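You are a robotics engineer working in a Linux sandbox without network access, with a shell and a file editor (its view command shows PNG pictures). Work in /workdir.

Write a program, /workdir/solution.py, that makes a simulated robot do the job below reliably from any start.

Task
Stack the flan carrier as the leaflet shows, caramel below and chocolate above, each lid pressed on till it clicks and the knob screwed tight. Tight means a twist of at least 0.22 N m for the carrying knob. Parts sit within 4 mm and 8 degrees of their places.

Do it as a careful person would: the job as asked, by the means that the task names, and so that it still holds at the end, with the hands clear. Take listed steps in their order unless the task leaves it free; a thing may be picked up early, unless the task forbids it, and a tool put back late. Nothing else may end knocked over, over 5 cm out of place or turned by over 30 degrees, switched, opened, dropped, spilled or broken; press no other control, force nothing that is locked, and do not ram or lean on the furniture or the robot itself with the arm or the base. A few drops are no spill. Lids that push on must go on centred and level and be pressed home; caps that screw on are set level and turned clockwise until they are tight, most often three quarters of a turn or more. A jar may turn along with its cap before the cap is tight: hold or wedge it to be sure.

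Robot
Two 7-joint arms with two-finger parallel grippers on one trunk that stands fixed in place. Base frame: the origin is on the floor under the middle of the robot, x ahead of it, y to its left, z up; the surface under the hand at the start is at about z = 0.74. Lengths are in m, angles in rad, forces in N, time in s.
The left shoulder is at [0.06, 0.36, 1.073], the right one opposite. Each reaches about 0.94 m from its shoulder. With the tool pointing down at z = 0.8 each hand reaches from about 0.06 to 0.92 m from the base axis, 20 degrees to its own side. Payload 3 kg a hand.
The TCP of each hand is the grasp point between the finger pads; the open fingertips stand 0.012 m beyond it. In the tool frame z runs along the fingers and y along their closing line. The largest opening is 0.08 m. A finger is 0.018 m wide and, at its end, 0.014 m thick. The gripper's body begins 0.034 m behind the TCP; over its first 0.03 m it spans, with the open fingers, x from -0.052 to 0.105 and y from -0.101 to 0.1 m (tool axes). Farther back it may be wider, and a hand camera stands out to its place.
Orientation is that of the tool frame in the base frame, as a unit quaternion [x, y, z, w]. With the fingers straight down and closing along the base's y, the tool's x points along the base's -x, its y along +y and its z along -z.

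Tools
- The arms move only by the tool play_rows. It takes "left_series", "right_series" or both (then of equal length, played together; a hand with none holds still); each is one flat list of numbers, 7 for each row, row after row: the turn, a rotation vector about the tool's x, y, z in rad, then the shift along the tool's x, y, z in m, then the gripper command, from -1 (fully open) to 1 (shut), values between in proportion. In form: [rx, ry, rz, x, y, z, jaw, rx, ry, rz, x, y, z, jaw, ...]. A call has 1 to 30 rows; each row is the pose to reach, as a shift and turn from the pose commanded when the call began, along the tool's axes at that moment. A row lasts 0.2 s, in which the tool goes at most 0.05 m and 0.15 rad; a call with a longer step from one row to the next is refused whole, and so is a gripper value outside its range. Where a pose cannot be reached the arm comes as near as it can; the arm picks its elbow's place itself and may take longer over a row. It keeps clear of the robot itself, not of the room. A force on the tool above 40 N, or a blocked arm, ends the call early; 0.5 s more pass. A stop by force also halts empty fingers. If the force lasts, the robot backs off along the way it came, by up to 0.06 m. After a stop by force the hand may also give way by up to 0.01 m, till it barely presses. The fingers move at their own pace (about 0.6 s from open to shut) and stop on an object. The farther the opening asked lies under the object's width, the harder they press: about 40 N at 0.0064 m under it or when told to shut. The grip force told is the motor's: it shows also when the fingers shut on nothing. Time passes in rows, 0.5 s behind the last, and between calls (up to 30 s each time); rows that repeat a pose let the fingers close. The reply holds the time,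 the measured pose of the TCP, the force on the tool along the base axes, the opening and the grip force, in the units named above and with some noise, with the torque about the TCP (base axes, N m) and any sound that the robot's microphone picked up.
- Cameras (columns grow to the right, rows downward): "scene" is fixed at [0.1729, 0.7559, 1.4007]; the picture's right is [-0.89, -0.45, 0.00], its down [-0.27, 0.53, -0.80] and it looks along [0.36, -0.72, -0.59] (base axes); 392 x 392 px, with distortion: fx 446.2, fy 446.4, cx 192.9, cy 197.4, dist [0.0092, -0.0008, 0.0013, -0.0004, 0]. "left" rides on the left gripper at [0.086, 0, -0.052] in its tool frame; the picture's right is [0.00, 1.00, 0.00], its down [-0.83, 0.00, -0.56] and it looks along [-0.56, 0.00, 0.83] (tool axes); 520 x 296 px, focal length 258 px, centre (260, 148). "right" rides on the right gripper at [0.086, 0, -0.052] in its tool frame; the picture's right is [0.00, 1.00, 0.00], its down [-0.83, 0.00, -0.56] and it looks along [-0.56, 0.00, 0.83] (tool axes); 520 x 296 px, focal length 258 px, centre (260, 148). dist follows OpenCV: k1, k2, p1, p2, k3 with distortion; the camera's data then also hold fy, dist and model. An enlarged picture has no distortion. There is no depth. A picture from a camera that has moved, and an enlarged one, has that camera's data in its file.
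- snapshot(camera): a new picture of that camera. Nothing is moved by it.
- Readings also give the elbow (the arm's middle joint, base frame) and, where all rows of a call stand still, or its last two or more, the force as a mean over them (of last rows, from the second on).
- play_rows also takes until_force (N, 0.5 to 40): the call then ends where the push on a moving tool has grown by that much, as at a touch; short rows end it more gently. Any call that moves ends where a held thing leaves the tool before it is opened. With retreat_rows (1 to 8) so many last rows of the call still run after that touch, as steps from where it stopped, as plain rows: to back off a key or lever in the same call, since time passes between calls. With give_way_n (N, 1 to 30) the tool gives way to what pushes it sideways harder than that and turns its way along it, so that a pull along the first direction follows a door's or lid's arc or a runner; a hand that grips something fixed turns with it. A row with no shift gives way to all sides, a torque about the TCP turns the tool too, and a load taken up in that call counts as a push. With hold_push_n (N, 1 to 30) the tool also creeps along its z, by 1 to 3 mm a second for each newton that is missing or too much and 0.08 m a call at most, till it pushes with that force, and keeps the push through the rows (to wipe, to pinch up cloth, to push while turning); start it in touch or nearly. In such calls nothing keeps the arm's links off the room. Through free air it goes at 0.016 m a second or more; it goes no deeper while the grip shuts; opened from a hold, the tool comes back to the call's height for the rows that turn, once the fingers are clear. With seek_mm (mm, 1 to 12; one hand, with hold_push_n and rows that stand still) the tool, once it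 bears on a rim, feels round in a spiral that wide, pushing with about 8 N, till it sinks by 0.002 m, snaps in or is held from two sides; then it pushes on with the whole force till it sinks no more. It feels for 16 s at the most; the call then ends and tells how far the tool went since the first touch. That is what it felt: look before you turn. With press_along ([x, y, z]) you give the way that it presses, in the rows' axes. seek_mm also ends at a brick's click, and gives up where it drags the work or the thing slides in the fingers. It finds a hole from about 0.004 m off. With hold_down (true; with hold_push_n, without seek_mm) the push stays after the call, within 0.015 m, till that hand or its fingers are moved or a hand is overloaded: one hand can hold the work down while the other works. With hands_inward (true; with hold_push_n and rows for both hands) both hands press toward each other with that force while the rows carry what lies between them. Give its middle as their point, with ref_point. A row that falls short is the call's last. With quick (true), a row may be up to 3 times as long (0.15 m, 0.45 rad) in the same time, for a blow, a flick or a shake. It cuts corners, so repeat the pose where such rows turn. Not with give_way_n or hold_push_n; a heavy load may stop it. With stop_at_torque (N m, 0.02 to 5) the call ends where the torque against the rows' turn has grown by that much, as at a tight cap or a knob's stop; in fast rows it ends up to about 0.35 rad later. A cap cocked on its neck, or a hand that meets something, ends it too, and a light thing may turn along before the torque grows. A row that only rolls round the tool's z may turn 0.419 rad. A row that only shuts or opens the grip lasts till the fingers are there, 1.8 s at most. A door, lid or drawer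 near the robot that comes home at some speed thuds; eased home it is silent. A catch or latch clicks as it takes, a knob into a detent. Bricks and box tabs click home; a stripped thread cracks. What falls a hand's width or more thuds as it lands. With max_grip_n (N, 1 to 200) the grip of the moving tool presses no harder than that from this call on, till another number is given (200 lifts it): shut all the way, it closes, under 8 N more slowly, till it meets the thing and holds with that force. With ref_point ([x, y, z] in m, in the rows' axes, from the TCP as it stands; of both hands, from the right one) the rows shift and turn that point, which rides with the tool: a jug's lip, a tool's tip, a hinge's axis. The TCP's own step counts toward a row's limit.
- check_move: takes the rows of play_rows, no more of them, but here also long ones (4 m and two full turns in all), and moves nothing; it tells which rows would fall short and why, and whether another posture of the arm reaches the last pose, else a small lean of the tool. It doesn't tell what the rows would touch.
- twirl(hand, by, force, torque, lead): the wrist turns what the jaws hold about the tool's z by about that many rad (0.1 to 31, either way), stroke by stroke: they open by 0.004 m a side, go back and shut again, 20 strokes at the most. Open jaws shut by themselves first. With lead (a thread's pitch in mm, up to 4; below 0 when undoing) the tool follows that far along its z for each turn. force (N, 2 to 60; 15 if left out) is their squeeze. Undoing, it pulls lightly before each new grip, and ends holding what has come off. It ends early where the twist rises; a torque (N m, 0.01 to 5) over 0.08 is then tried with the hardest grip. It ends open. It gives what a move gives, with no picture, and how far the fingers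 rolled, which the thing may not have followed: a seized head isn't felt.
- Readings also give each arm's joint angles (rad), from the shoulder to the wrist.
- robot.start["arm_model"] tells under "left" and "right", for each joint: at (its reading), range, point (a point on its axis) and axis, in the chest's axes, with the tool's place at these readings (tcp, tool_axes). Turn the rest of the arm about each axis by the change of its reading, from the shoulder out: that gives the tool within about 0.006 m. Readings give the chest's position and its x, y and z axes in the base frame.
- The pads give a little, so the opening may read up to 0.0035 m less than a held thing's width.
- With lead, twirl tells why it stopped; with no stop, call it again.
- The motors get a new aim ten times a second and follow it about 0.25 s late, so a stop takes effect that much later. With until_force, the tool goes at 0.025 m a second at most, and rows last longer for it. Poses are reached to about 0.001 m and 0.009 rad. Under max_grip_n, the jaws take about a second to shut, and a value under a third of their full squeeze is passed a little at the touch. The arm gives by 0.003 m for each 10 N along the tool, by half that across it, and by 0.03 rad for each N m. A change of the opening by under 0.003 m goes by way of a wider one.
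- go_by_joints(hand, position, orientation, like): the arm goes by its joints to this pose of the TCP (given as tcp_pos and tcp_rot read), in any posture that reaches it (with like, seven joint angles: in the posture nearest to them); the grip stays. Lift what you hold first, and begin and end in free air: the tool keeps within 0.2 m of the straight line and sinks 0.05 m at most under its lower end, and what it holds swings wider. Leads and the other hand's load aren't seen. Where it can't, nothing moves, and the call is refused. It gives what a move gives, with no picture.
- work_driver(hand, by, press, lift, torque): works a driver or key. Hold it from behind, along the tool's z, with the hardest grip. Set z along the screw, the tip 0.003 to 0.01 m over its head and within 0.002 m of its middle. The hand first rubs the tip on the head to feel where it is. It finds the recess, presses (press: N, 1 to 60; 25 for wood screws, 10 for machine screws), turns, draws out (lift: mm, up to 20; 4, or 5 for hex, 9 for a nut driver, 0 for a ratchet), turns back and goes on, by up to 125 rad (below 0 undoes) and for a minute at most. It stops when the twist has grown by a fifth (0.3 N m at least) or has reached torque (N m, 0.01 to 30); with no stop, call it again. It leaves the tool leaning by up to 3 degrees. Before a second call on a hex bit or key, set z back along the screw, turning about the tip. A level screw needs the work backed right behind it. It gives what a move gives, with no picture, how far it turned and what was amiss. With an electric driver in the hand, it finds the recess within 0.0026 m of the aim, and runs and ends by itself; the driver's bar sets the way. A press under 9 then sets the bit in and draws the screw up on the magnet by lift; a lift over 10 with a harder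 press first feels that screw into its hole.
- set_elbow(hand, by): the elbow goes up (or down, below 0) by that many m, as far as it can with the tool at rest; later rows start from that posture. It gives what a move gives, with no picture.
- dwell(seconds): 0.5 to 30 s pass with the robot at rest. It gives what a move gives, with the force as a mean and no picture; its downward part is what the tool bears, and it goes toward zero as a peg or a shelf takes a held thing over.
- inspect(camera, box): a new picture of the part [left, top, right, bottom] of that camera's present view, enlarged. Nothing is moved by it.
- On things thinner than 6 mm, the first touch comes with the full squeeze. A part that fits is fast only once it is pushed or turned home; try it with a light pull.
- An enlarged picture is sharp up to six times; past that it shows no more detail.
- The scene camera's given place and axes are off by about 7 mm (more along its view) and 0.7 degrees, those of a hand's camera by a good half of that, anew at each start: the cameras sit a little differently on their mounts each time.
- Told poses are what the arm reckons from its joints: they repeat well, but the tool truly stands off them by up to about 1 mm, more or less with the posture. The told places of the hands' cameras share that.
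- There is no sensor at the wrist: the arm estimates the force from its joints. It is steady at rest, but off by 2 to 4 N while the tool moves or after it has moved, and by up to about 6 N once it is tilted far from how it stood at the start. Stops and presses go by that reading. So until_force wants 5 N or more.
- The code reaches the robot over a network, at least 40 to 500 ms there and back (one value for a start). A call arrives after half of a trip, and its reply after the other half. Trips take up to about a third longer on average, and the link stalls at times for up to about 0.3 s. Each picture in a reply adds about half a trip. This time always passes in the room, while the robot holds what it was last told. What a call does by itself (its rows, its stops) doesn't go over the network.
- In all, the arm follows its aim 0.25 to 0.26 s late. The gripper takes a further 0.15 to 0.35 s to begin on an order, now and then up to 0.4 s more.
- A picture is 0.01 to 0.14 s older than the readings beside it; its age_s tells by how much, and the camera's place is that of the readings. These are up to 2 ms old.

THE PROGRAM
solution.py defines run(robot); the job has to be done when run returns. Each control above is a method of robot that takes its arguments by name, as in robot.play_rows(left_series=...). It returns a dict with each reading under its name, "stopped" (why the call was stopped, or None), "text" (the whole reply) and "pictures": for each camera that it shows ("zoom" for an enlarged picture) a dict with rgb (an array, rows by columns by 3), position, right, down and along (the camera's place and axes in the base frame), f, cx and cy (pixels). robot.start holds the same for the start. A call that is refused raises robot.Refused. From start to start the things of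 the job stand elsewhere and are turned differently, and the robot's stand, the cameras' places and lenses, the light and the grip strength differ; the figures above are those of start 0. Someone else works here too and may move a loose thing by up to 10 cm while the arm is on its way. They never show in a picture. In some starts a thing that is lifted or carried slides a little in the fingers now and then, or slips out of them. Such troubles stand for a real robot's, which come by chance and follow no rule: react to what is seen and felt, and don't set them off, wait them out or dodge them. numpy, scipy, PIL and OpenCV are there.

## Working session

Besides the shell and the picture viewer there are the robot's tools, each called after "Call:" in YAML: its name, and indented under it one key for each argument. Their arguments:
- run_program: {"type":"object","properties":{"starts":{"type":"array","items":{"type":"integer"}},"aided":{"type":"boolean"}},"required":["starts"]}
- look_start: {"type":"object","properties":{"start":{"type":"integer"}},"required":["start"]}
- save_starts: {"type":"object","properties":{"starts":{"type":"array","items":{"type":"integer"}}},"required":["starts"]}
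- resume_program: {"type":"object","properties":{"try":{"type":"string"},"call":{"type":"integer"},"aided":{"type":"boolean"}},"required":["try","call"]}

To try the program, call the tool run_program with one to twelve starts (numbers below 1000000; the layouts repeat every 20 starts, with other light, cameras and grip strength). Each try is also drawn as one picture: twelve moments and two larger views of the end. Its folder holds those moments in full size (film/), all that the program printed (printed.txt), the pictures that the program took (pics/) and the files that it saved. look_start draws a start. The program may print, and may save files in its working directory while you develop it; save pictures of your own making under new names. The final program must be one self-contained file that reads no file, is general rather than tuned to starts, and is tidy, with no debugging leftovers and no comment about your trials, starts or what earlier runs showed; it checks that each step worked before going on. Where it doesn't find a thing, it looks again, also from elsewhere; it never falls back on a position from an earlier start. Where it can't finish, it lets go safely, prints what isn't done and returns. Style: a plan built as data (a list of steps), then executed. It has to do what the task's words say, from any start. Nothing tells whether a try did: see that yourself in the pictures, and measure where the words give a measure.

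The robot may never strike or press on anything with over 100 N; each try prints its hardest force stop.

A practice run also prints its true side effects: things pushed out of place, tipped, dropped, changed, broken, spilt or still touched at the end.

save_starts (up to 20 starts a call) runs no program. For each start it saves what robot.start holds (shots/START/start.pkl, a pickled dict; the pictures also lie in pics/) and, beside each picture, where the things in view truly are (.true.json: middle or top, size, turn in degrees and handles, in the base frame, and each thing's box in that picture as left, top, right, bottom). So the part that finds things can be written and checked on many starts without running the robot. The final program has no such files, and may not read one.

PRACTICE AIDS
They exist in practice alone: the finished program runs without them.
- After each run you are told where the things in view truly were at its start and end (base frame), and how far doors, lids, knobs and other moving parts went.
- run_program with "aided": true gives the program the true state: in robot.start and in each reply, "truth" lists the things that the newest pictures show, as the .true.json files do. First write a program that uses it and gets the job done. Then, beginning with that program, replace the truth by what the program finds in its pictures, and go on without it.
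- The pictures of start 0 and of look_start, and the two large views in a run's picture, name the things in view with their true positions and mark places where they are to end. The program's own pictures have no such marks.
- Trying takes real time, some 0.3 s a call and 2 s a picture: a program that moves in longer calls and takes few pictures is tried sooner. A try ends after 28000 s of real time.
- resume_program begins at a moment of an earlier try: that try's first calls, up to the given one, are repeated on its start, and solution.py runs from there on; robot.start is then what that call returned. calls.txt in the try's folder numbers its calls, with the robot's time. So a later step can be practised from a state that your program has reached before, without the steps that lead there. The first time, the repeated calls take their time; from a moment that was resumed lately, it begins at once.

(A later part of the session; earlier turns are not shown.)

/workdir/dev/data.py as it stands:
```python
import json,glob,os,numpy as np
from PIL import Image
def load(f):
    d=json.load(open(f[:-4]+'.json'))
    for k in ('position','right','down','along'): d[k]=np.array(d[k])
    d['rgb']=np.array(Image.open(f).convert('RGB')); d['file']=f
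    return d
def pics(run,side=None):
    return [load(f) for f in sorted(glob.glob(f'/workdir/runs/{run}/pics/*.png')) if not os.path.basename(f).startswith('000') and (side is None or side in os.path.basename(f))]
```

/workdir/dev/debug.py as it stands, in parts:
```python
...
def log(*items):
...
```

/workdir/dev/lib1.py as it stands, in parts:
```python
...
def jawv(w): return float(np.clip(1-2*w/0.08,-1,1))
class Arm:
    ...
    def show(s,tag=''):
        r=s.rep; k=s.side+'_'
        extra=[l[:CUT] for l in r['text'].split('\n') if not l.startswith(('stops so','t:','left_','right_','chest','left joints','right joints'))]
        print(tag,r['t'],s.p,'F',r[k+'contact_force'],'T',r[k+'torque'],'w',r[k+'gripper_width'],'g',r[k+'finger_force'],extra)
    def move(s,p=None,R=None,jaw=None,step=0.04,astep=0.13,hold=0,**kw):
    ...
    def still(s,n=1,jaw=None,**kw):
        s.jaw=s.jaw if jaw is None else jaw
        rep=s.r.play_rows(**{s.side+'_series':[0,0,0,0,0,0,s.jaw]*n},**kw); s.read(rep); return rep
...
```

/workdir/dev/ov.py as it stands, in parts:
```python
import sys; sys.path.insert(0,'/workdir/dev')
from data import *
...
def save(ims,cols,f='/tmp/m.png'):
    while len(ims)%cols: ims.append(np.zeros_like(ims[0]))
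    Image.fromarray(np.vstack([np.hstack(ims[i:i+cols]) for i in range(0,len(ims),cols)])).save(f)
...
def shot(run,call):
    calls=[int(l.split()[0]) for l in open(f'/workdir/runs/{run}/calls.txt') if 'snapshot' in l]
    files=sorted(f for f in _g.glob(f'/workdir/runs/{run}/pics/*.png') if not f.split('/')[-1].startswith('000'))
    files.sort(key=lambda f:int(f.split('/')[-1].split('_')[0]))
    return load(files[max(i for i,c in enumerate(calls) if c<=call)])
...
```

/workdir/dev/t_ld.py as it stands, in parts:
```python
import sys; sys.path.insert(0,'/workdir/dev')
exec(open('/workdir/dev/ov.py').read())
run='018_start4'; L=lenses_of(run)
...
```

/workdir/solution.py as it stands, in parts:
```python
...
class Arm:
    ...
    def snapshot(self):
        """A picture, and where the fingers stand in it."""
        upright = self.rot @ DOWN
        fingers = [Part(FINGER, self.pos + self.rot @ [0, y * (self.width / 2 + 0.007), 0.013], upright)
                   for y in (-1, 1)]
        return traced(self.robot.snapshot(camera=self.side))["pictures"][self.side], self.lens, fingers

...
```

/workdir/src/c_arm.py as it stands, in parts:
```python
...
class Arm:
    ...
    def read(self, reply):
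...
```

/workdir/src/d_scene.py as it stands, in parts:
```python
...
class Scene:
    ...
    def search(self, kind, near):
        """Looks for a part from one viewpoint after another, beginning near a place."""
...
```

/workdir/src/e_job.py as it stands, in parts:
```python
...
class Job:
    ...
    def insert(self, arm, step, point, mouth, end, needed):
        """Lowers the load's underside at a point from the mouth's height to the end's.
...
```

View /tmp/m.png

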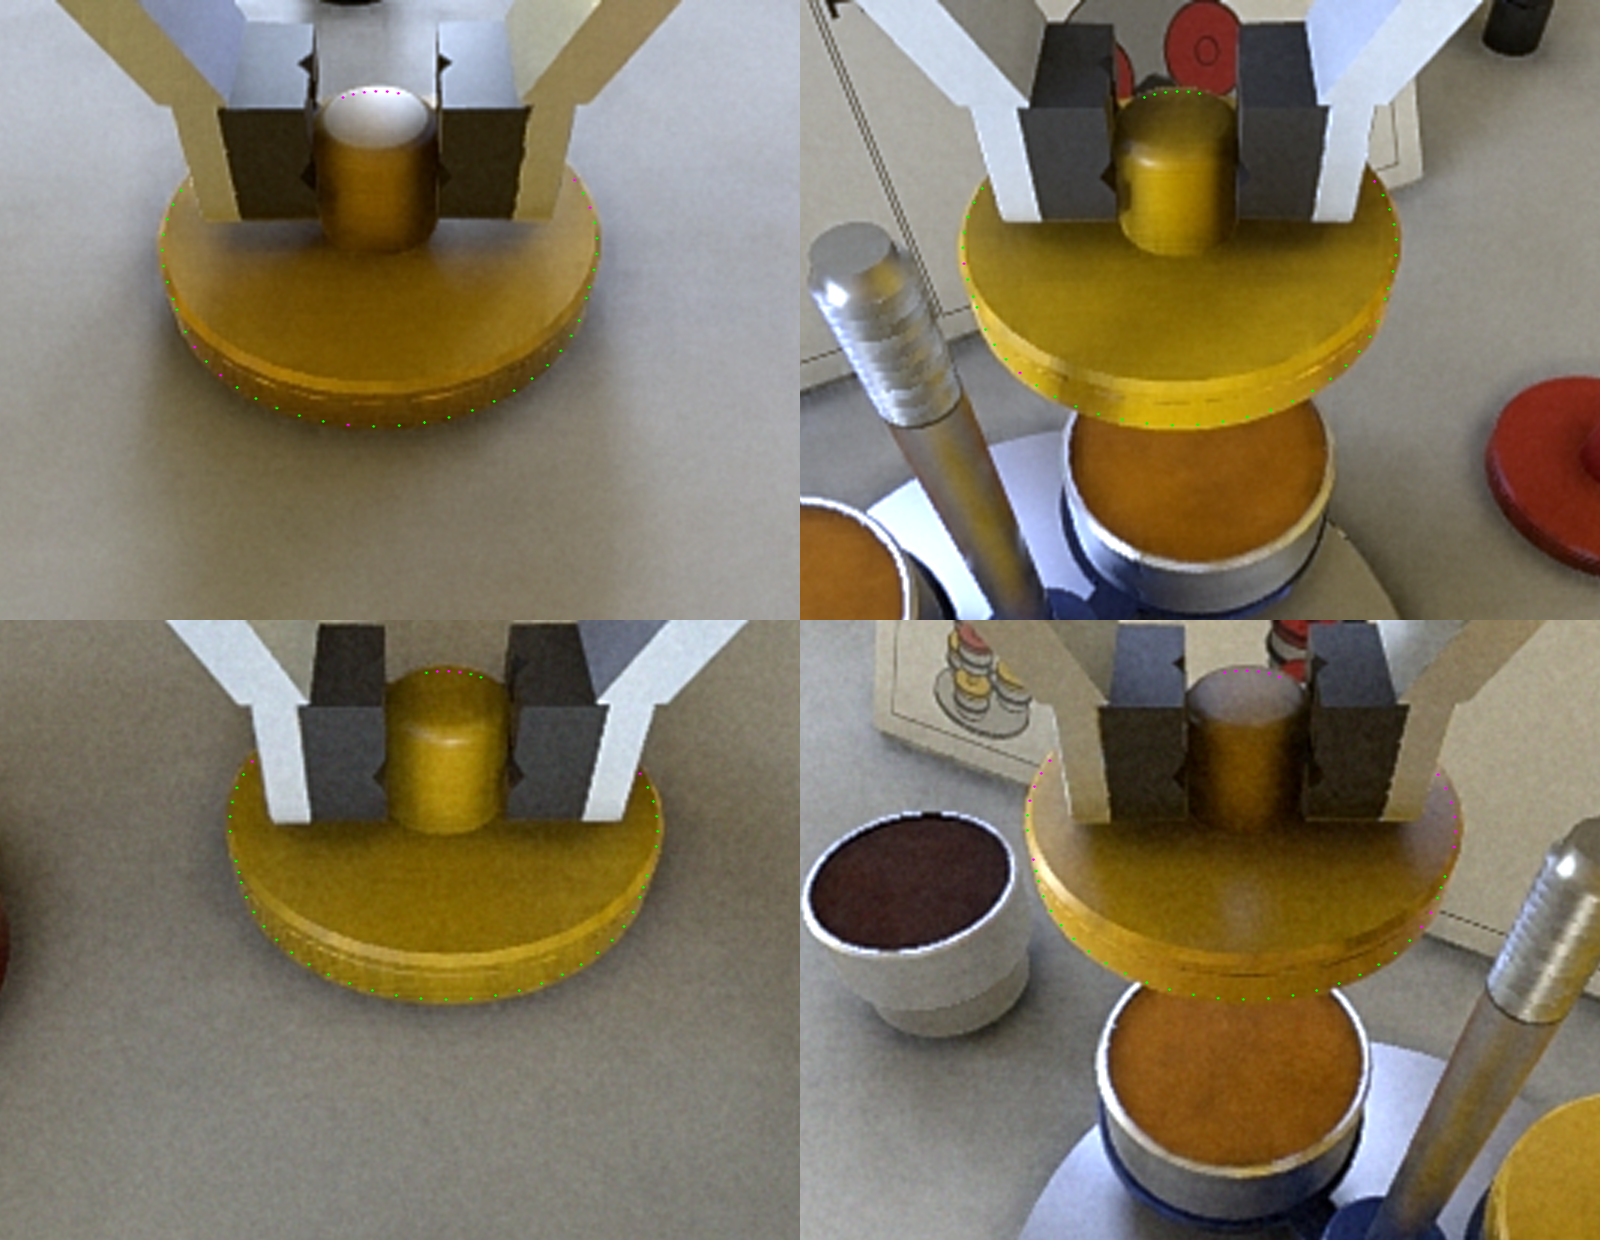

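```bash
cd /workdir; sed -n '218,226p' runs/018_start4/calls.txt | cut -c1-260; f=$(ls runs/018_start4/pics/*.json | sed -n 60p); echo $f; cat $f | cut -c1-700; grep -n "snapshot" dev/lib1.py dev/lib0.py; grep -E "heard: thud" -B6 -A6 runs/018_start4/log.txt | head -14 | cut -c1-200
```

```text
218 415.8 s play_rows
219 417.2 s play_rows
220 417.3 s snapshot
221 423.2 s play_rows
222 423.4 s snapshot
223 426.6 s play_rows
224 426.7 s snapshot
225 432.3 s play_rows
226 434.7 s play_rows
runs/018_start4/pics/199_right.json
{"position": [0.5835, -0.2199, 0.8136], "right": [-0.9883, -0.1526, -0.0002], "down": [-0.1261, 0.8162, 0.5638], "along": [-0.0858, 0.5573, -0.8259], "f": 258.1, "cx": 260.0, "cy": 148.0, "age_s": 0.04}
[51 95 136] held short spacer@0.4439,-0.0152 s1.00 T(0.9,0.8,0.0) d(0.5,1.8,0.0) [-0.3, 1.3, 17.9] 0.0185
[53 99 141] load short spacer@0.7043,0.0308,0.9012 s0.91 T(1.3,0.8,-0.8) d(1.1,-0.0,0.0) 0.0185 free short spacer@0.7029,0.0304,0.9023 s0.95 T(-0.1,0.4,0.3) d(-1.4,-0.4,1.1)
[53 99 141] base base@0.7035,0.0315 s0.82 T(0.5,0.5,0.0) d(0.7,-0.7,0.0)
[54 100 144] settled [0.3, -0.2, 0.5]
[56 107 153] insert (0, 0) [0.2, 0.2, 1.3] [5.4, 1.3, 2.0]
[57 107 154] base base@0.7032,0.0314 s0.82 T(0.2,0.4,0.0) d(-0.2,-0.1,0.0)
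[58 109 156]    ! right [0.7018, 0.0301, 0.8482] ['heard: thud']
[60 110 158] confirm short spacer@0.7032,0.0314,0.7508 s1.00 T(-0.8,0.4,2.8) d(0.0,0.0,2.8) cover 0.74
[60 110 158] == rack None
[60 110 158] grip left rack@0.4811,0.2948 s3.47 y-30.5 T(-0.4,0.7,0.0)y119.0 yaw 6 tilt 0 room 0.020
[63 118 165] hover rack@0.4814,0.2951 s0.94 y-30.5 T(-0.1,0.9,0.0)y119.0 d(0.2,0.2,0.0) dy0.0 cover 0.96
[66 125 171] level rack@0.4813,0.2954 s0.66 y-30.6 T(-0.2,1.2,0.0)y119.0 d(-0.1,0.3,0.0) dy-0.1
[68 127 174] held rack@0.4810,0.2968 s0.68 y-30.8 T(-0.5,1.6,0.0)y119.0 d(-0.3,1.3,0.0) dy-0.2 [-0.1, 1.4, 19.9] 0.0203
--
```

```bash
cd /workdir; grep -vE "settled|level|hover|heard: snap" runs/018_start19/log.txt | sed -e 's/ free .*//' | cut -c1-180 | sed -n '4,90p'
```

```text
[40 57 92] == short spacer None
[40 57 92] grip right short spacer@0.3915,-0.1972 s4.07 T(0.5,0.8,0.0) yaw 56 tilt 0 room 0.025
[48 86 117] held short spacer@0.3926,-0.1970 s0.83 T(1.6,1.0,0.0) d(0.8,0.0,0.0) [-0.2, -0.7, 18.2] 0.0183
[50 90 125] load short spacer@0.5857,0.0988,0.9034 s0.86 T(1.7,0.8,-0.6) d(0.2,0.8,0.0) 0.0183
[50 90 125] base base@0.5871,0.0978 s0.88 T(1.1,0.8,0.0) d(0.3,-0.2,0.0)
[53 99 136] insert (0, 0) [0.6, -0.1, 0.7] [3.4, 1.7, 0.7]
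[54 99 137] base base@0.5871,0.0979 s0.93 T(1.1,0.9,0.0) d(0.0,0.1,0.0)
[57 102 140] confirm short spacer@0.5871,0.0979,0.7491 s1.00 T(0.1,0.9,1.1) d(0.0,0.0,1.1) cover 0.70
[57 102 140] == rack None
[57 102 140] grip left rack@0.6325,0.3972 s3.40 y25.1 T(0.6,1.1,0.0)y175.0 yaw 34 tilt 0 room 0.019
[66 119 156] held rack@0.6320,0.3978 s0.86 y25.2 T(0.1,0.8,0.0)y175.0 d(-0.0,0.8,0.0) dy0.0 [-0.3, 0.8, 20.1] 0.0216
[68 123 162] load rack@0.5868,0.0984,0.9015 s0.82 y-0.2 T(-0.2,0.8,0.5)y150.0 d(-0.9,0.2,0.0) dy-0.0 0.0216
[68 123 162] base base@0.5860,0.0980 s0.77 T(0.0,1.0,0.0) d(-1.1,0.1,0.0)
[73 134 175] insert (0, 0) [-0.6, 0.3, 0.9] [-0.4, -1.0, -1.3]
[74 134 175] base base@0.5859,0.0980 s0.69 T(-0.1,1.0,0.0) d(-0.1,-0.0,0.0)
[77 137 179] confirm rack@0.5859,0.0980,0.7679 s0.91 y-0.1 T(-0.1,0.4,-0.1)y150.0 d(0.0,0.0,-0.1) dy-0.0 cover 0.95
[77 137 179] == caramel cup 0
[77 137 179] grip right caramel cup@0.6956,-0.0811 s9.64 T(0.6,0.9,0.0) yaw 24 tilt 0 room 0.018
[85 154 195] held caramel cup@0.6952,-0.0811 s0.87 T(0.2,0.9,0.0) d(-0.8,0.4,0.0) [0.3, 0.7, 37.5] 0.0528
[87 158 201] load caramel cup@0.5385,0.0981,0.8365 s0.83 T(0.5,1.1,0.5) d(0.2,0.2,0.0) 0.0528
[87 158 201] tier 0 rack@0.5865,0.0983,0.7680 s0.98 y-0.1 T(0.5,0.6,0.0)y150.0 d(0.6,0.3,0.0) dy0.1
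[87 158 201] base base@0.5868,0.0981 s0.84 T(0.8,1.1,0.0) d(0.9,0.2,0.0)
[90 166 211] insert (0, 0) [0.5, 1.2, 4.3] [0.3, -0.1, 0.6]
[93 169 215] confirm caramel cup@0.5391,0.0975,0.7520 s1.00 T(0.1,0.5,3.0)tilt2 d(0.3,-0.7,0.0) cover 0.94
[93 169 215] == caramel cup 1
[93 169 216] grip left caramel cup@0.7217,0.1219 s8.29 T(0.7,0.9,0.0) yaw 40 tilt 0 room 0.005
[101 186 232] held caramel cup@0.7196,0.1214 s0.93 T(-0.4,0.4,0.0) d(-0.4,0.4,0.0) [0.2, 1.0, 37.2] 0.0532
[103 191 239] load caramel cup@0.6094,0.0578,0.8368 s1.00 T(-0.6,1.8,-0.2) d(-0.4,0.8,0.0) 0.0532
[103 191 239] tier 0 rack@0.5870,0.0983,0.7680 s0.90 y0.0 T(1.0,0.7,3.0)y150.0tilt2 d(0.2,0.1,0.0) dy0.1
[103 191 239] base base@0.5857,0.0980 s0.64 T(-0.3,1.0,0.0) d(-1.1,-0.2,0.0)
[106 199 250] insert (0, 0) [0.5, -0.2, 4.5] [1.1, -0.8, 0.7]
[109 202 259] confirm caramel cup@0.6177,0.0640,0.7520 s1.00 T(-2.3,1.0,3.0)tilt3 d(8.1,7.6,0.0) cover 0.94
[111 204 268] confirm caramel cup@0.6043,0.0545,0.7520 s1.00 T(0.3,0.5,0.0) d(-5.4,-2.0,0.0) cover 0.91
[111 204 268] == caramel cup 2
[111 204 268] grip left caramel cup@0.4326,0.2228 s6.54 T(0.6,0.8,0.0) yaw -65 tilt 0 room 0.026
[118 217 284] held caramel cup@0.4321,0.2243 s1.00 T(-0.9,2.3,0.0) d(-0.3,0.4,0.0) [0.5, -0.2, 36.6] 0.0532
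[120 222 292] load caramel cup@0.6110,0.1413,0.8372 s1.00 T(-0.0,0.3,0.2) d(1.5,1.8,0.0) 0.0532
[126 235 312] down caramel cup@0.4793,0.2239 s20.00
[126 235 312] == caramel cup 2
[126 235 312] grip left caramel cup@0.4793,0.2239 s20.00 yaw -18 tilt 0 room 0.022
[135 248 331] held caramel cup@0.4809,0.2270 s1.00 T(-0.1,1.0,0.0) d(1.1,0.7,0.0) [-0.5, 0.3, 36.9] 0.053
[137 252 337] load caramel cup@0.6095,0.1401,0.8370 s1.00 T(-0.5,0.1,-0.0)tilt1 d(0.1,0.2,0.0) 0.053
[137 252 337] tier 0 rack@0.5848,0.0991,0.7680 s0.56 y-6.8 T(-2.1,0.6,0.0)y-97.0 d(-0.8,1.1,0.0) dy-6.8
[137 252 337] base base@0.5857,0.0993 s0.65 T(-0.3,0.3,0.0) d(0.0,1.4,0.0)
[140 258 351] == caramel cup 2
[142 260 356] load caramel cup@0.6185,0.1390,0.8366 s1.00 T(3.5,2.0,0.6)tilt3 d(4.1,1.5,0.0) 0.053
[148 274 376] down caramel cup@0.4791,0.2246 s20.00
[148 274 376] == caramel cup 2
[148 274 376] grip left caramel cup@0.4791,0.2246 s20.00 yaw -18 tilt 0 room 0.022
[154 283 389] held caramel cup@0.4799,0.2257 s1.00 T(-1.1,0.7,0.0) d(1.1,0.7,0.0) [0.5, 0.5, 37.1] 0.0532
[156 287 394] load caramel cup@0.6145,0.1387,0.8367 s1.00 T(-1.5,0.7,0.7) d(0.1,0.5,0.0) 0.0532
[156 287 395] tier 0 rack@0.5830,0.0994,0.7680 s0.54 y-21.5 T(-1.1,1.1,3.0)y-113.0tilt2 d(-2.7,0.1,0.0) dy-14.7
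[156 287 395] base base@0.5843,0.0988 s0.54 T(0.3,0.8,0.0) d(-1.5,-0.6,0.0)
[158 290 400] load caramel cup@0.6214,0.1285,0.8368 s1.00 T(-0.6,0.5,0.8) d(0.0,-0.3,0.0) 0.0532
[158 290 400] tier 0 rack@0.5830,0.0995,0.7680 s0.60 y-21.9 T(-1.1,1.2,3.0)y-113.0tilt2 d(-1.3,0.7,0.0) dy-0.3
[158 290 400] base base@0.5843,0.0989 s0.57 T(0.3,0.9,0.0) d(-0.0,0.2,0.0)
[161 295 409] == caramel cup 2
[163 297 414] load caramel cup@0.6235,0.1284,0.8368 s1.00 T(2.5,0.4,1.8)tilt3 d(2.3,-0.1,0.0) 0.053
[169 310 430] down caramel cup@0.4795,0.2242 s20.00
[170 314 432] end [-21.9, -0.2] real 432s cpu 20s
```

```bash
cd /workdir; cat > dev/show.py <<'E'
import sys; sys.path.insert(0,'/workdir/dev')
exec(open('/workdir/dev/ov.py').read())
run=sys.argv[1]; cols=int(sys.argv[2]); ims=[]
for c in sys.argv[3:]:
    p=shot(run,int(c)); im=np.ascontiguousarray(np.array(p['rgb'])[::-1,::-1,:3]); cv2.putText(im,c,(5,20),0,0.7,(255,0,0),2); ims.append(im)
save(ims,cols)
E
python dev/show.py 018_start19 3 103 109 111 120 137 142 156 158 163; sed -n '103,112p;137,142p' runs/018_start19/calls.txt; grep -E "^\[(10[4-9]|13[89]|14[01]) " runs/018_start19/log.txt | cut -c1-200
```

```text
103 190.9 s snapshot
104 194.2 s play_rows
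105 195.2 s play_rows
106 198.8 s play_rows
107 200.0 s play_rows
108 201.8 s play_rows
109 201.8 s snapshot
110 204.4 s play_rows
111 204.5 s snapshot
112 208.4 s play_rows
137 252.5 s snapshot
138 255.7 s play_rows
139 256.6 s play_rows
140 257.8 s play_rows
141 260.1 s play_rows
142 260.4 s snapshot
[105 195 244] settled [-0.1, 0.2, -0.1]
[106 199 250] insert (0, 0) [0.5, -0.2, 4.5] [1.1, -0.8, 0.7]
[109 202 259] confirm caramel cup@0.6177,0.0640,0.7520 s1.00 T(-2.3,1.0,3.0)tilt3 d(8.1,7.6,0.0) cover 0.94
[140 258 351] == caramel cup 2
```

View /tmp/m.png

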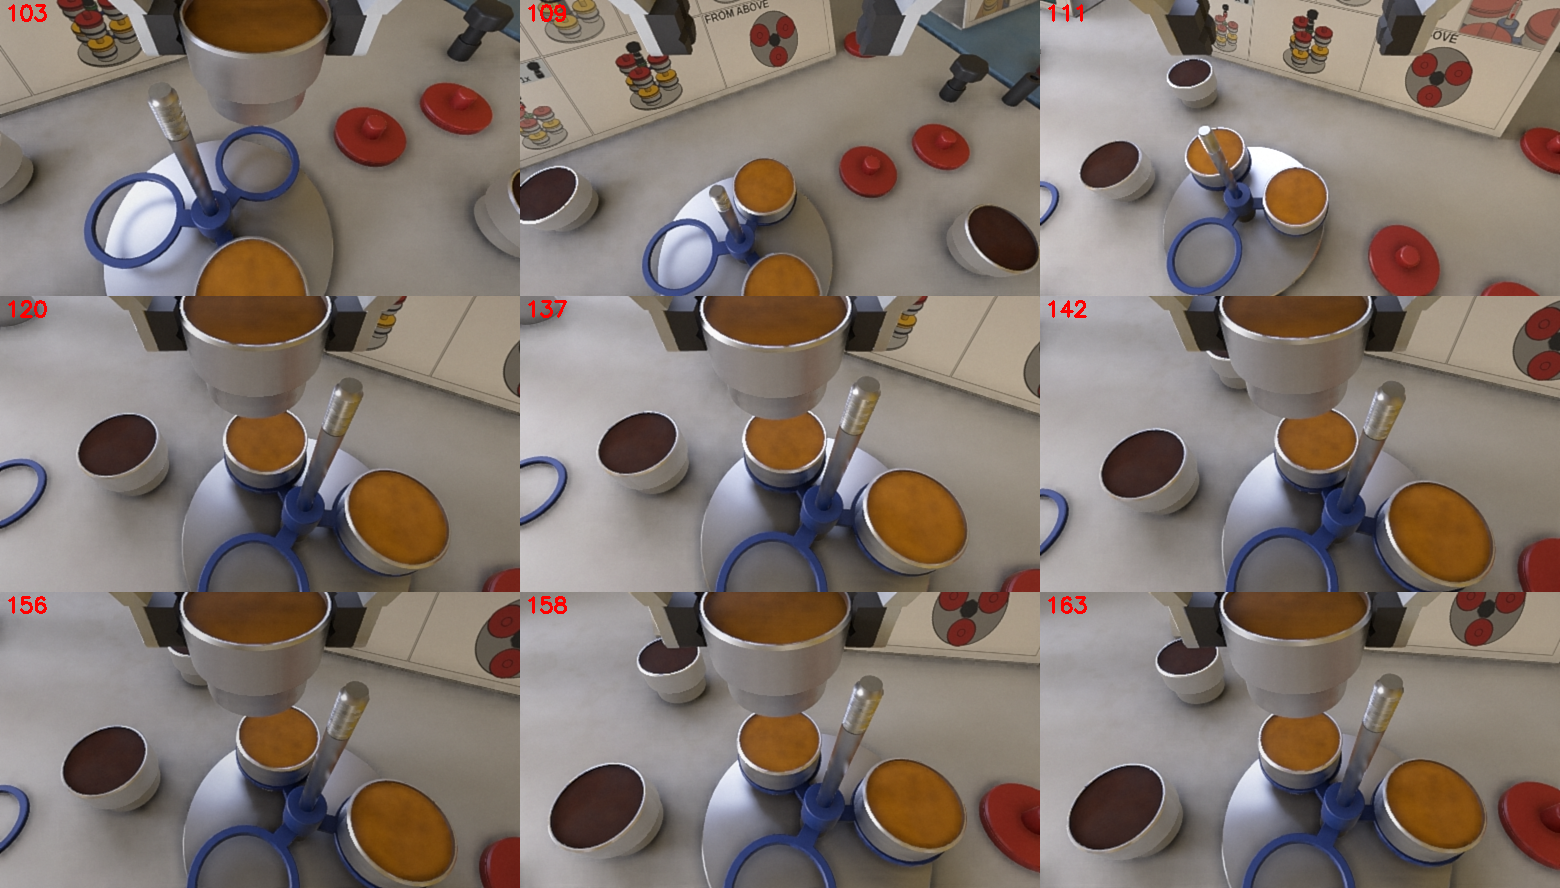

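```bash
cd /workdir; cat dev/lib1.py; cp solution.py /tmp/sol_018.py; python - <<'E'
import pickle
s=pickle.load(open('/workdir/shots/19/start.pkl','rb')); print(s.keys())
E
python -c "
import json,glob
f=glob.glob('/workdir/shots/19/pics/*scene.true.json')[0]; t=json.load(open(f)); t=t if isinstance(t,list) else t.get('things',t); print(t[0]); print([x['name'] for x in t])"
```

```text
import numpy as np, math
from scipy.spatial.transform import Rotation as Rot
rad=math.radians; CUT=400
DOWN = np.diag([-1.,1.,-1.])
def Rz(a): return Rot.from_euler('z',a).as_matrix()
def Ry(a): return Rot.from_euler('y',a).as_matrix()
def jawv(w): return float(np.clip(1-2*w/0.08,-1,1))
class Arm:
    def __init__(s, robot, side):
        s.r=robot; s.side=side; s.jaw=-1.0; s.read(robot.start)
        if s.rep[side+'_finger_force']>3: s.jaw=1.0
        else: s.jaw=jawv(s.rep[side+'_gripper_width'])
    def read(s, rep):
        s.rep=rep
        s.p=np.array(rep[s.side+'_tcp_pos']); s.R=Rot.from_quat(rep[s.side+'_tcp_rot']).as_matrix()
        s.mp=s.p; s.mR=s.R
    def show(s,tag=''):
        r=s.rep; k=s.side+'_'
        extra=[l[:CUT] for l in r['text'].split('\n') if not l.startswith(('stops so','t:','left_','right_','chest','left joints','right joints'))]
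        print(tag,r['t'],s.p,'F',r[k+'contact_force'],'T',r[k+'torque'],'w',r[k+'gripper_width'],'g',r[k+'finger_force'],extra)
    def move(s,p=None,R=None,jaw=None,step=0.04,astep=0.13,hold=0,**kw):
        p=s.p.copy() if p is None else np.array(p,float); R=s.R.copy() if R is None else R
        jaw=s.jaw if jaw is None else jaw
        while True:
            d=s.R.T@(p-s.p); rv=Rot.from_matrix(s.R.T@R).as_rotvec()
            n=max(1,math.ceil(np.linalg.norm(d)/step),math.ceil(np.linalg.norm(rv)/astep))
            m=min(n,30-hold)
            rows=[]
            for i in range(1,m+1): rows+=list(rv*i/n)+list(d*i/n)+[jaw]
            rows+=rows[-7:]*hold
            rep=s.r.play_rows(**{s.side+'_series':[float(x) for x in rows]},**kw)
            s.read(rep); s.jaw=jaw
            if rep['stopped'] or m==n: return rep
    def still(s,n=1,jaw=None,**kw):
        s.jaw=s.jaw if jaw is None else jaw
        rep=s.r.play_rows(**{s.side+'_series':[0,0,0,0,0,0,s.jaw]*n},**kw); s.read(rep); return rep
    def fine(s,p,R,tag=None):
        s.move(p,R)
        for i in range(2):
            e=np.linalg.norm(s.p-p)
            if tag: print(tag,'err',((s.p-p)*1e3).round(1),(Rot.from_matrix(s.R@R.T).as_rotvec()).round(3))
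            if e<0.0003: break
            s.move(p,R)
def project(pic,P):
    d=np.asarray(P,float)-pic['position']
    z=d@pic['along']
    return np.stack([pic['cx']+pic['f']*(d@pic['right'])/z, pic['cy']+pic['f']*(d@pic['down'])/z],-1)
def zoom(robot,arm,P,rad):
    pos=arm.mp+arm.mR@np.array([0.086,0,-0.052])
    pic=dict(position=pos,right=arm.mR@[0,1,0],down=arm.mR@[-0.8278,0,-0.561],along=arm.mR@[-0.561,0,0.8278],f=258,cx=260,cy=148)
    u,v=project(pic,P); h=258*rad/np.linalg.norm(np.array(P)-pos); h=min(max(h,24),140); w=h*520/296
    u=min(max(u,w),520-w); v=min(max(v,h),296-h)
    return robot.inspect(camera=arm.side,box=[int(u-w),int(v-h),int(u+w),int(v+h)])
dict_keys(['stopped', 'text', 't', 'left_tcp_pos', 'left_tcp_rot', 'left_contact_force', 'left_torque', 'left_gripper_width', 'left_finger_force', 'left_joint angles', 'left_elbow', 'right_tcp_pos', 'right_tcp_rot', 'right_contact_force', 'right_torque', 'right_gripper_width', 'right_finger_force', 'right_joint angles', 'right_elbow', 'chest position', 'chest axes', 'pictures', 'arm_model'])
{'name': 'flan carrier base', 'centre': [0.586, 0.097, 0.808], 'size': [0.152, 0.152, 0.137], 'yaw': -88.0, 'tilt': 0, 'foot_top_z': [0.74, 0.877], 'box': [155, 128, 216, 188]}
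['flan carrier base', 'short spacer', 'cup rack', 'caramel flan cup', 'caramel flan cup', 'caramel flan cup', 'long spacer', 'cup rack', 'chocolate flan cup', 'chocolate flan cup', 'chocolate flan cup', 'thick washer', 'flan lid', 'flan lid', 'flan lid', 'flan lid']
```

```bash
cd /workdir; mkdir -p exp; cat > exp/common.py <<'E'
def watch(robot,side,tag):
    rep=robot.snapshot(camera=side); tr=rep.get('truth',[])
    p=np.array(rep[side+'_tcp_pos']) if side+'_tcp_pos' in rep else None
    b=[t for t in tr if 'base' in t['name']]
    near=[t for t in tr if b and math.hypot(t['centre'][0]-b[0]['centre'][0],t['centre'][1]-b[0]['centre'][1])<0.07 and 'spacer' not in t['name']]
    print(tag,rep.get('t'),p,rep.get(side+'_gripper_width'),' | '.join(f"{t['name'].split()[0][:4]} y{t['yaw']:.0f} t{t['tilt']}"+(f" z{t['foot_top_z'][0]}" if 'rack' in t['name'] else '') for t in near))
    return rep
E
cat > exp/e1.py <<'E'
def run(robot):
    a=Arm(robot,'left'); a.show('start')
    rep=watch(robot,'left','held'); print(list(rep.keys()))
    w=a.rep['left_gripper_width']
    a.still(2,jaw=jawv(w+0.012)); 
    for i in range(3): watch(robot,'left','open'); a.still(1)
    a.move(np.r_[a.p[:2],0.937],hold=1)
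    for i in range(6): watch(robot,'left','up'); a.still(2)
E
cat dev/lib1.py exp/common.py exp/e1.py > solution.py
```

```text
(no output)
```

Call:
resume_program:
  try: "018_start19"
  call: 106
  aided: true

```text
start 19: the program ran to its end; ended at 211 s after 21 calls; force stops 0; side effects: none; picture: runs/019_start19/film.png
truly, at the start (base frame, m): flan carrier base middle [0.586, 0.097, 0.808], turned -88.0 degrees; short spacer middle [0.391, -0.198, 0.75], turned 38.0 degrees; cup rack middle [0.473, 0.345, 0.751], turned -90.0 degrees; caramel flan cup middle [0.432, 0.222, 0.76], turned 64.0 degrees; caramel flan cup middle [0.695, -0.082, 0.76], turned -148.0 degrees; caramel flan cup middle [0.721, 0.121, 0.76], turned -141.0 degrees; long spacer middle [0.598, -0.281, 0.76], turned -168.0 degrees; cup rack middle [0.633, 0.408, 0.751], turned 175.0 degrees; chocolate flan cup middle [0.572, 0.227, 0.76], turned -170.0 degrees; chocolate flan cup middle [0.495, -0.085, 0.76], turned -92.0 degrees; chocolate flan cup middle [0.705, 0.233, 0.76], turned 106.0 degrees; thick washer middle [0.391, -0.254, 0.744], turned 114.0 degrees; flan lid middle [0.421, 0.059, 0.751], turned -116.0 degrees; flan lid middle [0.4, -0.088, 0.751], turned -102.0 degrees; flan lid middle [0.477, -0.222, 0.751], turned -139.0 degrees; flan lid middle [0.589, -0.143, 0.751], turned -174.0 degrees
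truly, at the end (base frame, m): flan carrier base middle [0.586, 0.098, 0.808], turned -88.0 degrees; caramel flan cup middle [0.539, 0.093, 0.771], turned -97.0 degrees; caramel flan cup middle [0.615, 0.058, 0.772], turned 150.0 degrees; long spacer middle [0.598, -0.281, 0.76], turned -168.0 degrees; cup rack middle [0.591, 0.109, 0.78], turned 156.0 degrees; chocolate flan cup middle [0.572, 0.227, 0.76], turned -170.0 degrees; chocolate flan cup middle [0.495, -0.085, 0.76], turned -92.0 degrees; chocolate flan cup middle [0.705, 0.233, 0.76], turned 106.0 degrees; thick washer middle [0.391, -0.254, 0.744], turned 114.0 degrees; flan lid middle [0.421, 0.059, 0.751], turned -116.0 degrees; flan lid middle [0.4, -0.088, 0.751], turned -102.0 degrees; flan lid middle [0.477, -0.222, 0.751], turned -139.0 degrees; flan lid middle [0.589, -0.143, 0.751], turned -174.0 degrees; flan lid middle [0.782, -0.184, 0.751], turned 160.0 degrees; flan lid middle [0.602, -0.049, 0.751], turned -79.0 degrees; carrying knob middle [0.642, -0.217, 0.767], turned -48.0 degrees
start 198.8 [0.6104 0.0543 0.7888] F [1.1, -0.8, 0.7] T [0.17, 0.17, 0.05] w 0.0532 g 32.6 ["stopped in row 15 (left hand): the force on the tool changed by as much as was asked; the commanded pose now lies on the row's line, as far along as the tool got"]
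held None None None flan y-88 t0 | cara y-137 t1 | cara y151 t1 | cup y150 t1 z0.767
['stopped', 'text', 'taken', 'truth', 'pictures']
open None None None flan y-88 t0 | cara y-132 t2 | cara y178 t4 | cup y149 t2 z0.766
open None None None flan y-88 t0 | cara y-100 t4 | cara y156 t4 | cup y149 t2 z0.765
open None None None flan y-88 t0 | cara y-97 t3 | cara y150 t3 | cup y156 t3 z0.765
up None None None flan y-88 t0 | cara y-97 t3 | cara y150 t3 | cup y156 t3 z0.765
up None None None flan y-88 t0 | cara y-97 t3 | cara y150 t3 | cup y156 t3 z0.765
up None None None flan y-88 t0 | cara y-97 t3 | cara y150 t3 | cup y156 t3 z0.765
up None None None flan y-88 t0 | cara y-97 t3 | cara y150 t3 | cup y156 t3 z0.765
up None None None flan y-88 t0 | cara y-97 t3 | cara y150 t3 | cup y156 t3 z0.765
up None None None flan y-88 t0 | cara y-97 t3 | cara y150 t3 | cup y156 t3 z0.765
```

```bash
cd /workdir; for r in 017_start0 018_start1 018_start2 018_start4 018_start14 018_start17 018_start19; do echo -n "$r: "; python - $r <<'E'
import sys,re
out=[];last=None
for l in open(f'/workdir/runs/{sys.argv[1]}/log.txt'):
    m=re.search(r'== (\w+) (\w+)',l)
    if m: cur=m.group(1)[:3]+m.group(2)[:1]
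    m=re.search(r'tier (\d) .* s(\S+) y(\S+) (T\S*\)y(\S+?)(tilt\d)? )?',l)
    if m and (cur,m.group(3)[:-2])!=last: out.append(f"{cur}:{float(m.group(3)):.0f}"+(f"({float(m.group(5)):.0f})" if m.group(5) else '')); last=(cur,m.group(3)[:-2])
    if 'swing' in l: out.append('SW')
print(' '.join(out))
E
done; python - <<'E'
import json,glob
print([ [t['yaw'] for t in json.load(open(glob.glob(f'/workdir/shots/{s}/pics/*scene.true.json')[0])) if 'base' in t['name']][0] for s in range(20)])
E
```

```text
017_start0: 
018_start1: carc:-0(-90) carc:1(-89) carc:-19(-109) SW yell:-4(-94) yell:-6(-96) lons:-4(-96) lons:-4(-96) racN:-4(-96) racN:-5(-96) choc:-4(-94) choc:-4(-94) choc:-6(-95)
018_start2: carc:-0(-90) carc:-3(-92) SW yell:-2(-92) yell:-1(-91) yell:-8(-98) lons:-11(-101) racN:-11(-101) racN:-11(-101) choc:-12(-101) choc:-13(-102) SW redl:-12(-102) redl:-14(-104) wasN:-14(-104) knoN:-12(-101)
018_start4: carc:-1(149) carc:-0(150) yell:0(150) yell:-1(150) yell:-2(149) lons:-1(149) racN:-1(149) racN:-1(149) choc:-1(-91) choc:-0(-90) redl:-2(-92) redl:-0(-90) redl:0(-90) wasN:6(-84) knoN:6(-84)
018_start14: carc:0(-90) carc:8(-80) SW yell:2(-87) yell:1(-89) yell:-5(-95) lons:-3(-93) racN:-3(-93) choc:-3(27) choc:-3(27) choc:-3(28) redl:-4(26) redl:-4(26) wasN:-2(27) wasN:-2(27) knoN:-2(28)
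018_start17: carc:-0(-90) carc:-1(-91) carc:-4(-94) SW yell:-2(-92) yell:-2(-93) lons:1(-88) racN:2(-88) choc:2(-88) choc:2(-87) choc:9(-80) SW
018_start19: carc:-0(150) carc:0(150) carc:-7(-97) carc:-22(-113)Traceback (most recent call last):
  File "<stdin>", line 2, in <module>
TypeError: string indices must be integers, not 'str'
```

```bash
cd /workdir; echo 14; grep -E "twirl|twist|insert|!|knob" runs/018_start14/log.txt | sed -e 's/ free .*//' | cut -c1-190 | tail -32 | head -22; echo; grep -n "chocolate" runs/018_start14/log.txt | grep -vE "load|confirm|held" | cut -c1-170 | sed -n '2,40p'; echo 17; grep -E "!|grip .* red" runs/018_start17/log.txt | grep -v snap | cut -c1-260 | head -5
```

```text
14
[252 501 713] insert (0, 0) [0.3, 0.5, 26.8] [-0.8, 0.6, 0.5]
[273 544 772] insert (0, 0) [0.1, 0.3, 4.4] [1.8, 0.2, 0.8]
[301 598 856] insert (0, 0) [0.1, -0.2, 4.0] [-0.4, 0.2, 0.6]
[363 700 999] insert (0, 0) [0.8, -0.4, 4.7] [1.8, 0.7, 0.2]
[383 736 1063]    ! left [0.5949, 0.233, 0.8719] ['heard: snap']
[385 739 1077] insert (0, 0) [0.3, 0.0, 5.7] [-1.5, -0.1, -2.0]
[401 768 1148]    ! left [0.6623, 0.1891, 0.8702] ['heard: snap']
[401 768 1148] insert (0, 0) [0.3, -0.8, 4.6] [-0.1, -1.1, 1.8]
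[416 796 1218]    ! left [0.6665, 0.2728, 0.8697] ['heard: snap']
[416 796 1218] insert (0, 0) [0.1, 0.1, 3.5] [-5.1, 0.2, 8.2]
[432 826 1275] insert (0, 0) [-0.5, -0.2, 1.3] [1.0, 1.5, 3.2]
[436 830 1291] == knob None
[441 840 1312] grip left knob@0.5221,0.1113 s0.83 yaw -73 tilt 0 room 0.025
[444 849 1323] hover knob@0.5226,0.1125 s0.71 d(0.5,1.2,0.0) cover 0.79
[446 854 1331] level knob@0.5227,0.1124 s0.71 d(0.1,-0.1,0.0)
[451 860 1338] held knob@0.5231,0.1118 s0.93 d(0.4,-0.6,0.0) [-0.4, 0.4, 49.5] 0.0363
[453 864 1345] load knob@0.6385,0.2297,0.9025 s0.83 d(-0.8,-0.9,0.0) 0.0363
[457 872 1360] insert (0, 0) [-0.3, -0.1, 8.0] [-1.7, 1.7, 0.6]
[458 938 1476]    ! left [0.6402, 0.2312, 0.9136] ['fingers rolled: 19.722', 'strokes: 7']
[458 938 1476] twirl 19.722 None 4.1
[459 1003 1600]    ! left [0.6404, 0.2308, 0.9117] ['fingers rolled: 15.708', 'strokes: 6']
[459 1003 1600] twirl 15.708 None 2.2

139:[256 505 721] == chocolate cup 0
140:[256 505 721] grip left chocolate cup@0.4385,0.3276 s6.34 T(0.5,-0.4,0.0) yaw 40 tilt 0 room 0.026
141:[258 508 725] hover chocolate cup@0.4388,0.3275 s1.00 T(0.8,-0.5,0.0) d(0.2,-0.1,0.0) cover 0.38
142:[258 508 725] grip left chocolate cup@0.5588,0.3539 s6.34 T(0.8,-0.1,0.0) yaw -46 tilt 0 room 0.014
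143:[260 513 730] hover chocolate cup@0.5583,0.3539 s1.00 T(0.3,-0.1,0.0) d(-0.5,0.0,0.0) cover 0.40
144:[260 513 730] grip left chocolate cup@0.7674,0.2581 s6.63 T(-0.6,0.1,0.0) yaw -143 tilt 0 room 0.004
145:[262 518 735] hover chocolate cup@0.7684,0.2586 s0.98 T(0.4,0.6,0.0) d(1.0,0.5,0.0) cover 0.89
146:[264 524 742] level chocolate cup@0.7692,0.2593 s0.82 T(1.2,1.3,0.0) d(0.8,0.7,0.0)
154:[276 548 777] == chocolate cup 1
155:[276 548 777] grip left chocolate cup@0.5588,0.3546 s0.79 T(0.8,0.6,0.0) yaw -46 tilt 0 room 0.004
156:[278 550 781] hover chocolate cup@0.5584,0.3540 s1.00 T(0.4,0.0,0.0) d(-0.3,-0.5,0.0) cover 0.46
157:[280 554 786] grip left chocolate cup@0.4389,0.3269 s0.91 T(0.9,-1.1,0.0) yaw 55 tilt 0 room 0.006
158:[282 558 792] hover chocolate cup@0.4387,0.3271 s1.00 T(0.7,-0.9,0.0) d(-0.1,0.2,0.0) cover 0.60
159:[284 564 799] level chocolate cup@0.4456,0.3349 s0.00 d(6.9,7.8,0.0)
160:[285 566 801] grip left chocolate cup@0.5585,0.3534 s1.57 T(0.5,-0.6,0.0) yaw -46 tilt 0 room 0.004
161:[287 570 807] hover chocolate cup@0.5584,0.3537 s1.00 T(0.4,-0.3,0.0) d(-0.2,0.3,0.0) cover 0.93
162:[289 576 813] level chocolate cup@0.5575,0.3550 s0.82 T(-0.5,1.0,0.0) d(-0.9,1.3,0.0)
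170:[304 601 861] == chocolate cup 2
171:[304 601 861] grip left chocolate cup@0.4387,0.3271 s1.00 yaw 55 tilt 0 room 0.006
172:[306 606 866] hover chocolate cup@0.4443,0.3213 s0.00 d(5.5,-5.8,0.0) cover 0.00
173:[306 606 866] grip left chocolate cup@0.4790,0.3840 s0.84 T(-0.0,-0.0,0.0) yaw 3 tilt 0 room 0.029
174:[308 610 871] hover chocolate cup@0.4789,0.3838 s1.00 T(-0.1,-0.2,0.0) d(-0.1,-0.2,0.0) cover 0.40
175:[310 612 875] grip left chocolate cup@0.4788,0.3835 s0.81 T(-0.2,-0.5,0.0) yaw 3 tilt 0 room 0.028
176:[312 616 878] hover chocolate cup@0.4789,0.3838 s1.00 T(-0.1,-0.2,0.0) d(0.1,0.3,0.0) cover 0.39
177:[314 619 883] grip left chocolate cup@0.4789,0.3831 s0.81 T(-0.1,-0.9,0.0) yaw 3 tilt 0 room 0.028
178:[316 622 887] hover chocolate cup@0.4791,0.3839 s1.00 T(0.1,-0.1,0.0) d(0.1,0.8,0.0) cover 0.39
179:[318 625 891] grip left chocolate cup@0.4791,0.3831 s0.82 T(0.1,-0.9,0.0) yaw 3 tilt 0 room 0.028
180:[320 628 895] hover chocolate cup@0.4787,0.3837 s1.00 T(-0.3,-0.3,0.0) d(-0.4,0.6,0.0) cover 0.39
181:[322 631 899] grip left chocolate cup@0.4791,0.3834 s0.81 T(0.1,-0.6,0.0) yaw 3 tilt 0 room 0.029
182:[324 634 903] hover chocolate cup@0.4788,0.3838 s0.98 T(-0.2,-0.2,0.0) d(-0.2,0.4,0.0) cover 0.39
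183:[326 637 907] grip left chocolate cup@0.4788,0.3836 s0.81 T(-0.2,-0.4,0.0) yaw 3 tilt 0 room 0.028
184:[328 640 910] hover chocolate cup@0.4789,0.3837 s1.00 T(-0.1,-0.3,0.0) d(0.1,0.1,0.0) cover 0.47
185:[330 643 915] grip left chocolate cup@0.4791,0.3834 s0.81 T(0.1,-0.6,0.0) yaw 3 tilt 0 room 0.029
186:[332 646 918] hover chocolate cup@0.4791,0.3838 s1.00 T(0.1,-0.2,0.0) d(-0.0,0.4,0.0) cover 0.41
187:[334 649 922] grip left chocolate cup@0.4789,0.3835 s0.81 T(-0.1,-0.5,0.0) yaw 3 tilt 0 room 0.028
188:[336 652 928] hover chocolate cup@0.4790,0.3839 s1.00 T(0.0,-0.1,0.0) d(0.1,0.4,0.0) cover 0.41
189:[338 655 932] grip left chocolate cup@0.4794,0.3837 s0.83 T(0.4,-0.3,0.0) yaw 3 tilt 0 room 0.029
190:[340 658 936] hover chocolate cup@0.4790,0.3839 s1.00 T(0.0,-0.1,0.0) d(-0.4,0.2,0.0) cover 0.39
191:[340 658 936] == chocolate cup 2
17
[305 562 839] grip right red lid@0.6584,-0.1740 s17.32 yaw 17 tilt 0 room 0.021
[314 582 863]    ! right [0.6095, 0.0524, 0.939] ['right hand out of reach, approached as far as the arm can: row 12 (row 12: joint 1 at its end (1 is at the shoulder); short by 0.038 m and 0.052 rad)']
[315 583 865]    ! right [0.6093, 0.0527, 0.9391] ['right hand out of reach, approached as far as the arm can: row 3 (row 3: joint 1 at its end (1 is at the shoulder); short by 0.039 m and 0.052 rad)']
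[316 584 866]    ! right [0.6092, 0.0526, 0.9402] ['right hand out of reach, approached as far as the arm can: row 2 (row 2: joint 1 at its end (1 is at the shoulder); short by 0.038 m and 0.052 rad)']
[317 586 868]    ! right [0.6091, 0.0532, 0.9392] ['right hand out of reach, approached as far as the arm can: row 3 (row 3: joint 1 at its end (1 is at the shoulder); short by 0.038 m and 0.035 rad)']
```

```bash
cd /workdir; grep -E "twirl|twist|!" runs/018_start14/log.txt | grep -v snap| cut -c1-230 | sed -n '5,14p'; grep -E "^\[(46[2-9]|47[0-9])" runs/018_start14/log.txt | cut -c1-200 | head; python - <<'E'
import json,glob,pickle
t=json.load(open(glob.glob(f'/workdir/shots/0/pics/*scene.true.json')[0])); print(type(t), list(t)[:5])
ys=[]
for s in range(20):
    t=json.load(open(glob.glob(f'/workdir/shots/{s}/pics/*scene.true.json')[0]))
    t=t['things'] if isinstance(t,dict) else t
    ys.append([x['yaw'] for x in t if 'base' in x['name']][0])
print(ys)
s=pickle.load(open('/workdir/shots/17/start.pkl','rb'))
for side in ('left','right'):
    m=s['arm_model'][side]; print(side, m if len(str(m))<1500 else str(m)[:1500])
E
cat runs/018_start14/pics/*left.json | head -c 300; ls runs/018_start14 
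```

```text
[460 1029 1644]    ! left [0.6402, 0.2312, 0.9118] ['fingers rolled: 2.339', 'strokes: 3', 'stopped: the twist at the wrist rose to the torque asked for']
[460 1029 1644] twirl 2.339 the twist at the wrist rose to the torque asked for 2.3
[461 1041 1662]    ! left [0.6405, 0.2313, 0.9121] ['fingers rolled: 0.017', 'strokes: 2', 'stopped: the twist at the wrist rose to the torque asked for']
[461 1041 1662] twirl 0.017 the twist at the wrist rose to the torque asked for 2.6
[462 1055 1682]    ! left [0.6407, 0.2316, 0.9121] ['fingers rolled: 0.017', 'strokes: 2', 'stopped: the twist at the wrist rose to the torque asked for']
[462 1055 1682] twirl 0.017 the twist at the wrist rose to the torque asked for 2.6
[462 1055 1682]    ! left [0.6407, 0.2316, 0.9121] ['fingers rolled: 0.017', 'strokes: 2', 'stopped: the twist at the wrist rose to the torque asked for']
[462 1055 1682] twirl 0.017 the twist at the wrist rose to the torque asked for 2.6
[462 1055 1682] == knob None
<class 'dict'> ['time_s', 'things']
[-90.0, -85.0, -90.0, -89.0, -103.0, -96.0, -90.0, -84.0, -90.0, -89.0, -90.0, -90.0, -90.0, -90.0, -90.0, -90.0, -86.0, -90.0, -90.0, -88.0]
left {'at': [0.04311, -0.05079, 0.01553, 2.37382, 0.00105, 0.81838, 0.05829], 'range': [[-2.86234, 2.86234], [-1.72788, 1.72788], [-2.86234, 2.86234], [0.10472, 3.03687], [-2.86234, 2.86234], [-0.57596, 3.12414], [-3.64774, 2.07694]], 'point': [[0.06, 0.36, 0.0], [0.06, 0.36, 0.0], [0.044, 0.3607, 0.3156], [0.1263, 0.3559, 0.3198], [0.4624, 0.3363, 0.1176], [0.4624, 0.3363, 0.1176], [0.5503, 0.3312, 0.0106]], 'axis': [[0.0, 0.0, -1.0], [0.043, 0.9991, 0.0], [0.0506, -0.0022, -0.9987], [0.0586, 0.9983, 0.0008], [-0.7289, 0.0422, 0.6833], [0.0579, 0.9983, 0.0001], [0.0, -0.0001, 1.0]], 'slides': [False, False, False, False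, False, False, False], 'tcp': [0.5503, 0.3312, -0.0894], 'tool_axes': [[-1.0, -0.0003, 0.0], [-0.0003, 1.0, 0.0001], [0.0, 0.0001, -1.0]]}
right {'at': [0.21206, -0.07208, 0.08744, 2.21482, 0.00733, 0.99868, 0.29461], 'range': [[-2.86234, 2.86234], [-1.72788, 1.72788], [-2.86234, 2.86234], [0.10472, 3.03687], [-2.86234, 2.86234], [-0.57596, 3.12414], [-3.64774, 2.07694]], 'point': [[0.06, -0.36, 0.0], [0.06, -0.36, 0.0], [0.0378, -0.3648, 0.3152], [0.1164, -0.3405, 0.3211], [0.4678, -0.2329, 0.1825], [0.4678, -0.2329, 0.1825], [0.552, -0.2073, 0.0755]], 'axis': [[0.0, 0.0, 1.0], [-0.2105, 0.9776, 0.0], [-0.0704, -0.0152, 0.9974], [-0.2949, 0.9555, -0.0063], [0.8043, 0.2447, -0.5415], [-0.2912, 0.9567, -0.0002], [0.0, -0.0002, -1.0]], 'slides': [False, False, False, False, False, False, False], 'tcp': [0.552, -0.2074, -0.0245], 'tool_axes': [[-1.0, -0.0009, 0.0], [-0.0009, 1.0, -0.0002], [0.0, -0.0002, -1.0]]}
{"position": [0.3852, 0.2709, 1.1242], "right": [-0.0036, 1.0, -0.0003], "down": [0.8275, 0.0031, 0.5615], "along": [0.5615, 0.0017, -0.8275], "f": 258.1, "cx": 260.0, "cy": 148.0, "age_s": 0.081}{"position": [0.3467, 0.4535, 1.1891], "right": [-0.0002, 1.0, 0.0041], "down": [0.9244, -0.0014, 0.3813calls.txt
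cloud.npy
film
film.png
log.txt
pics
printed.txt
solution.py
```

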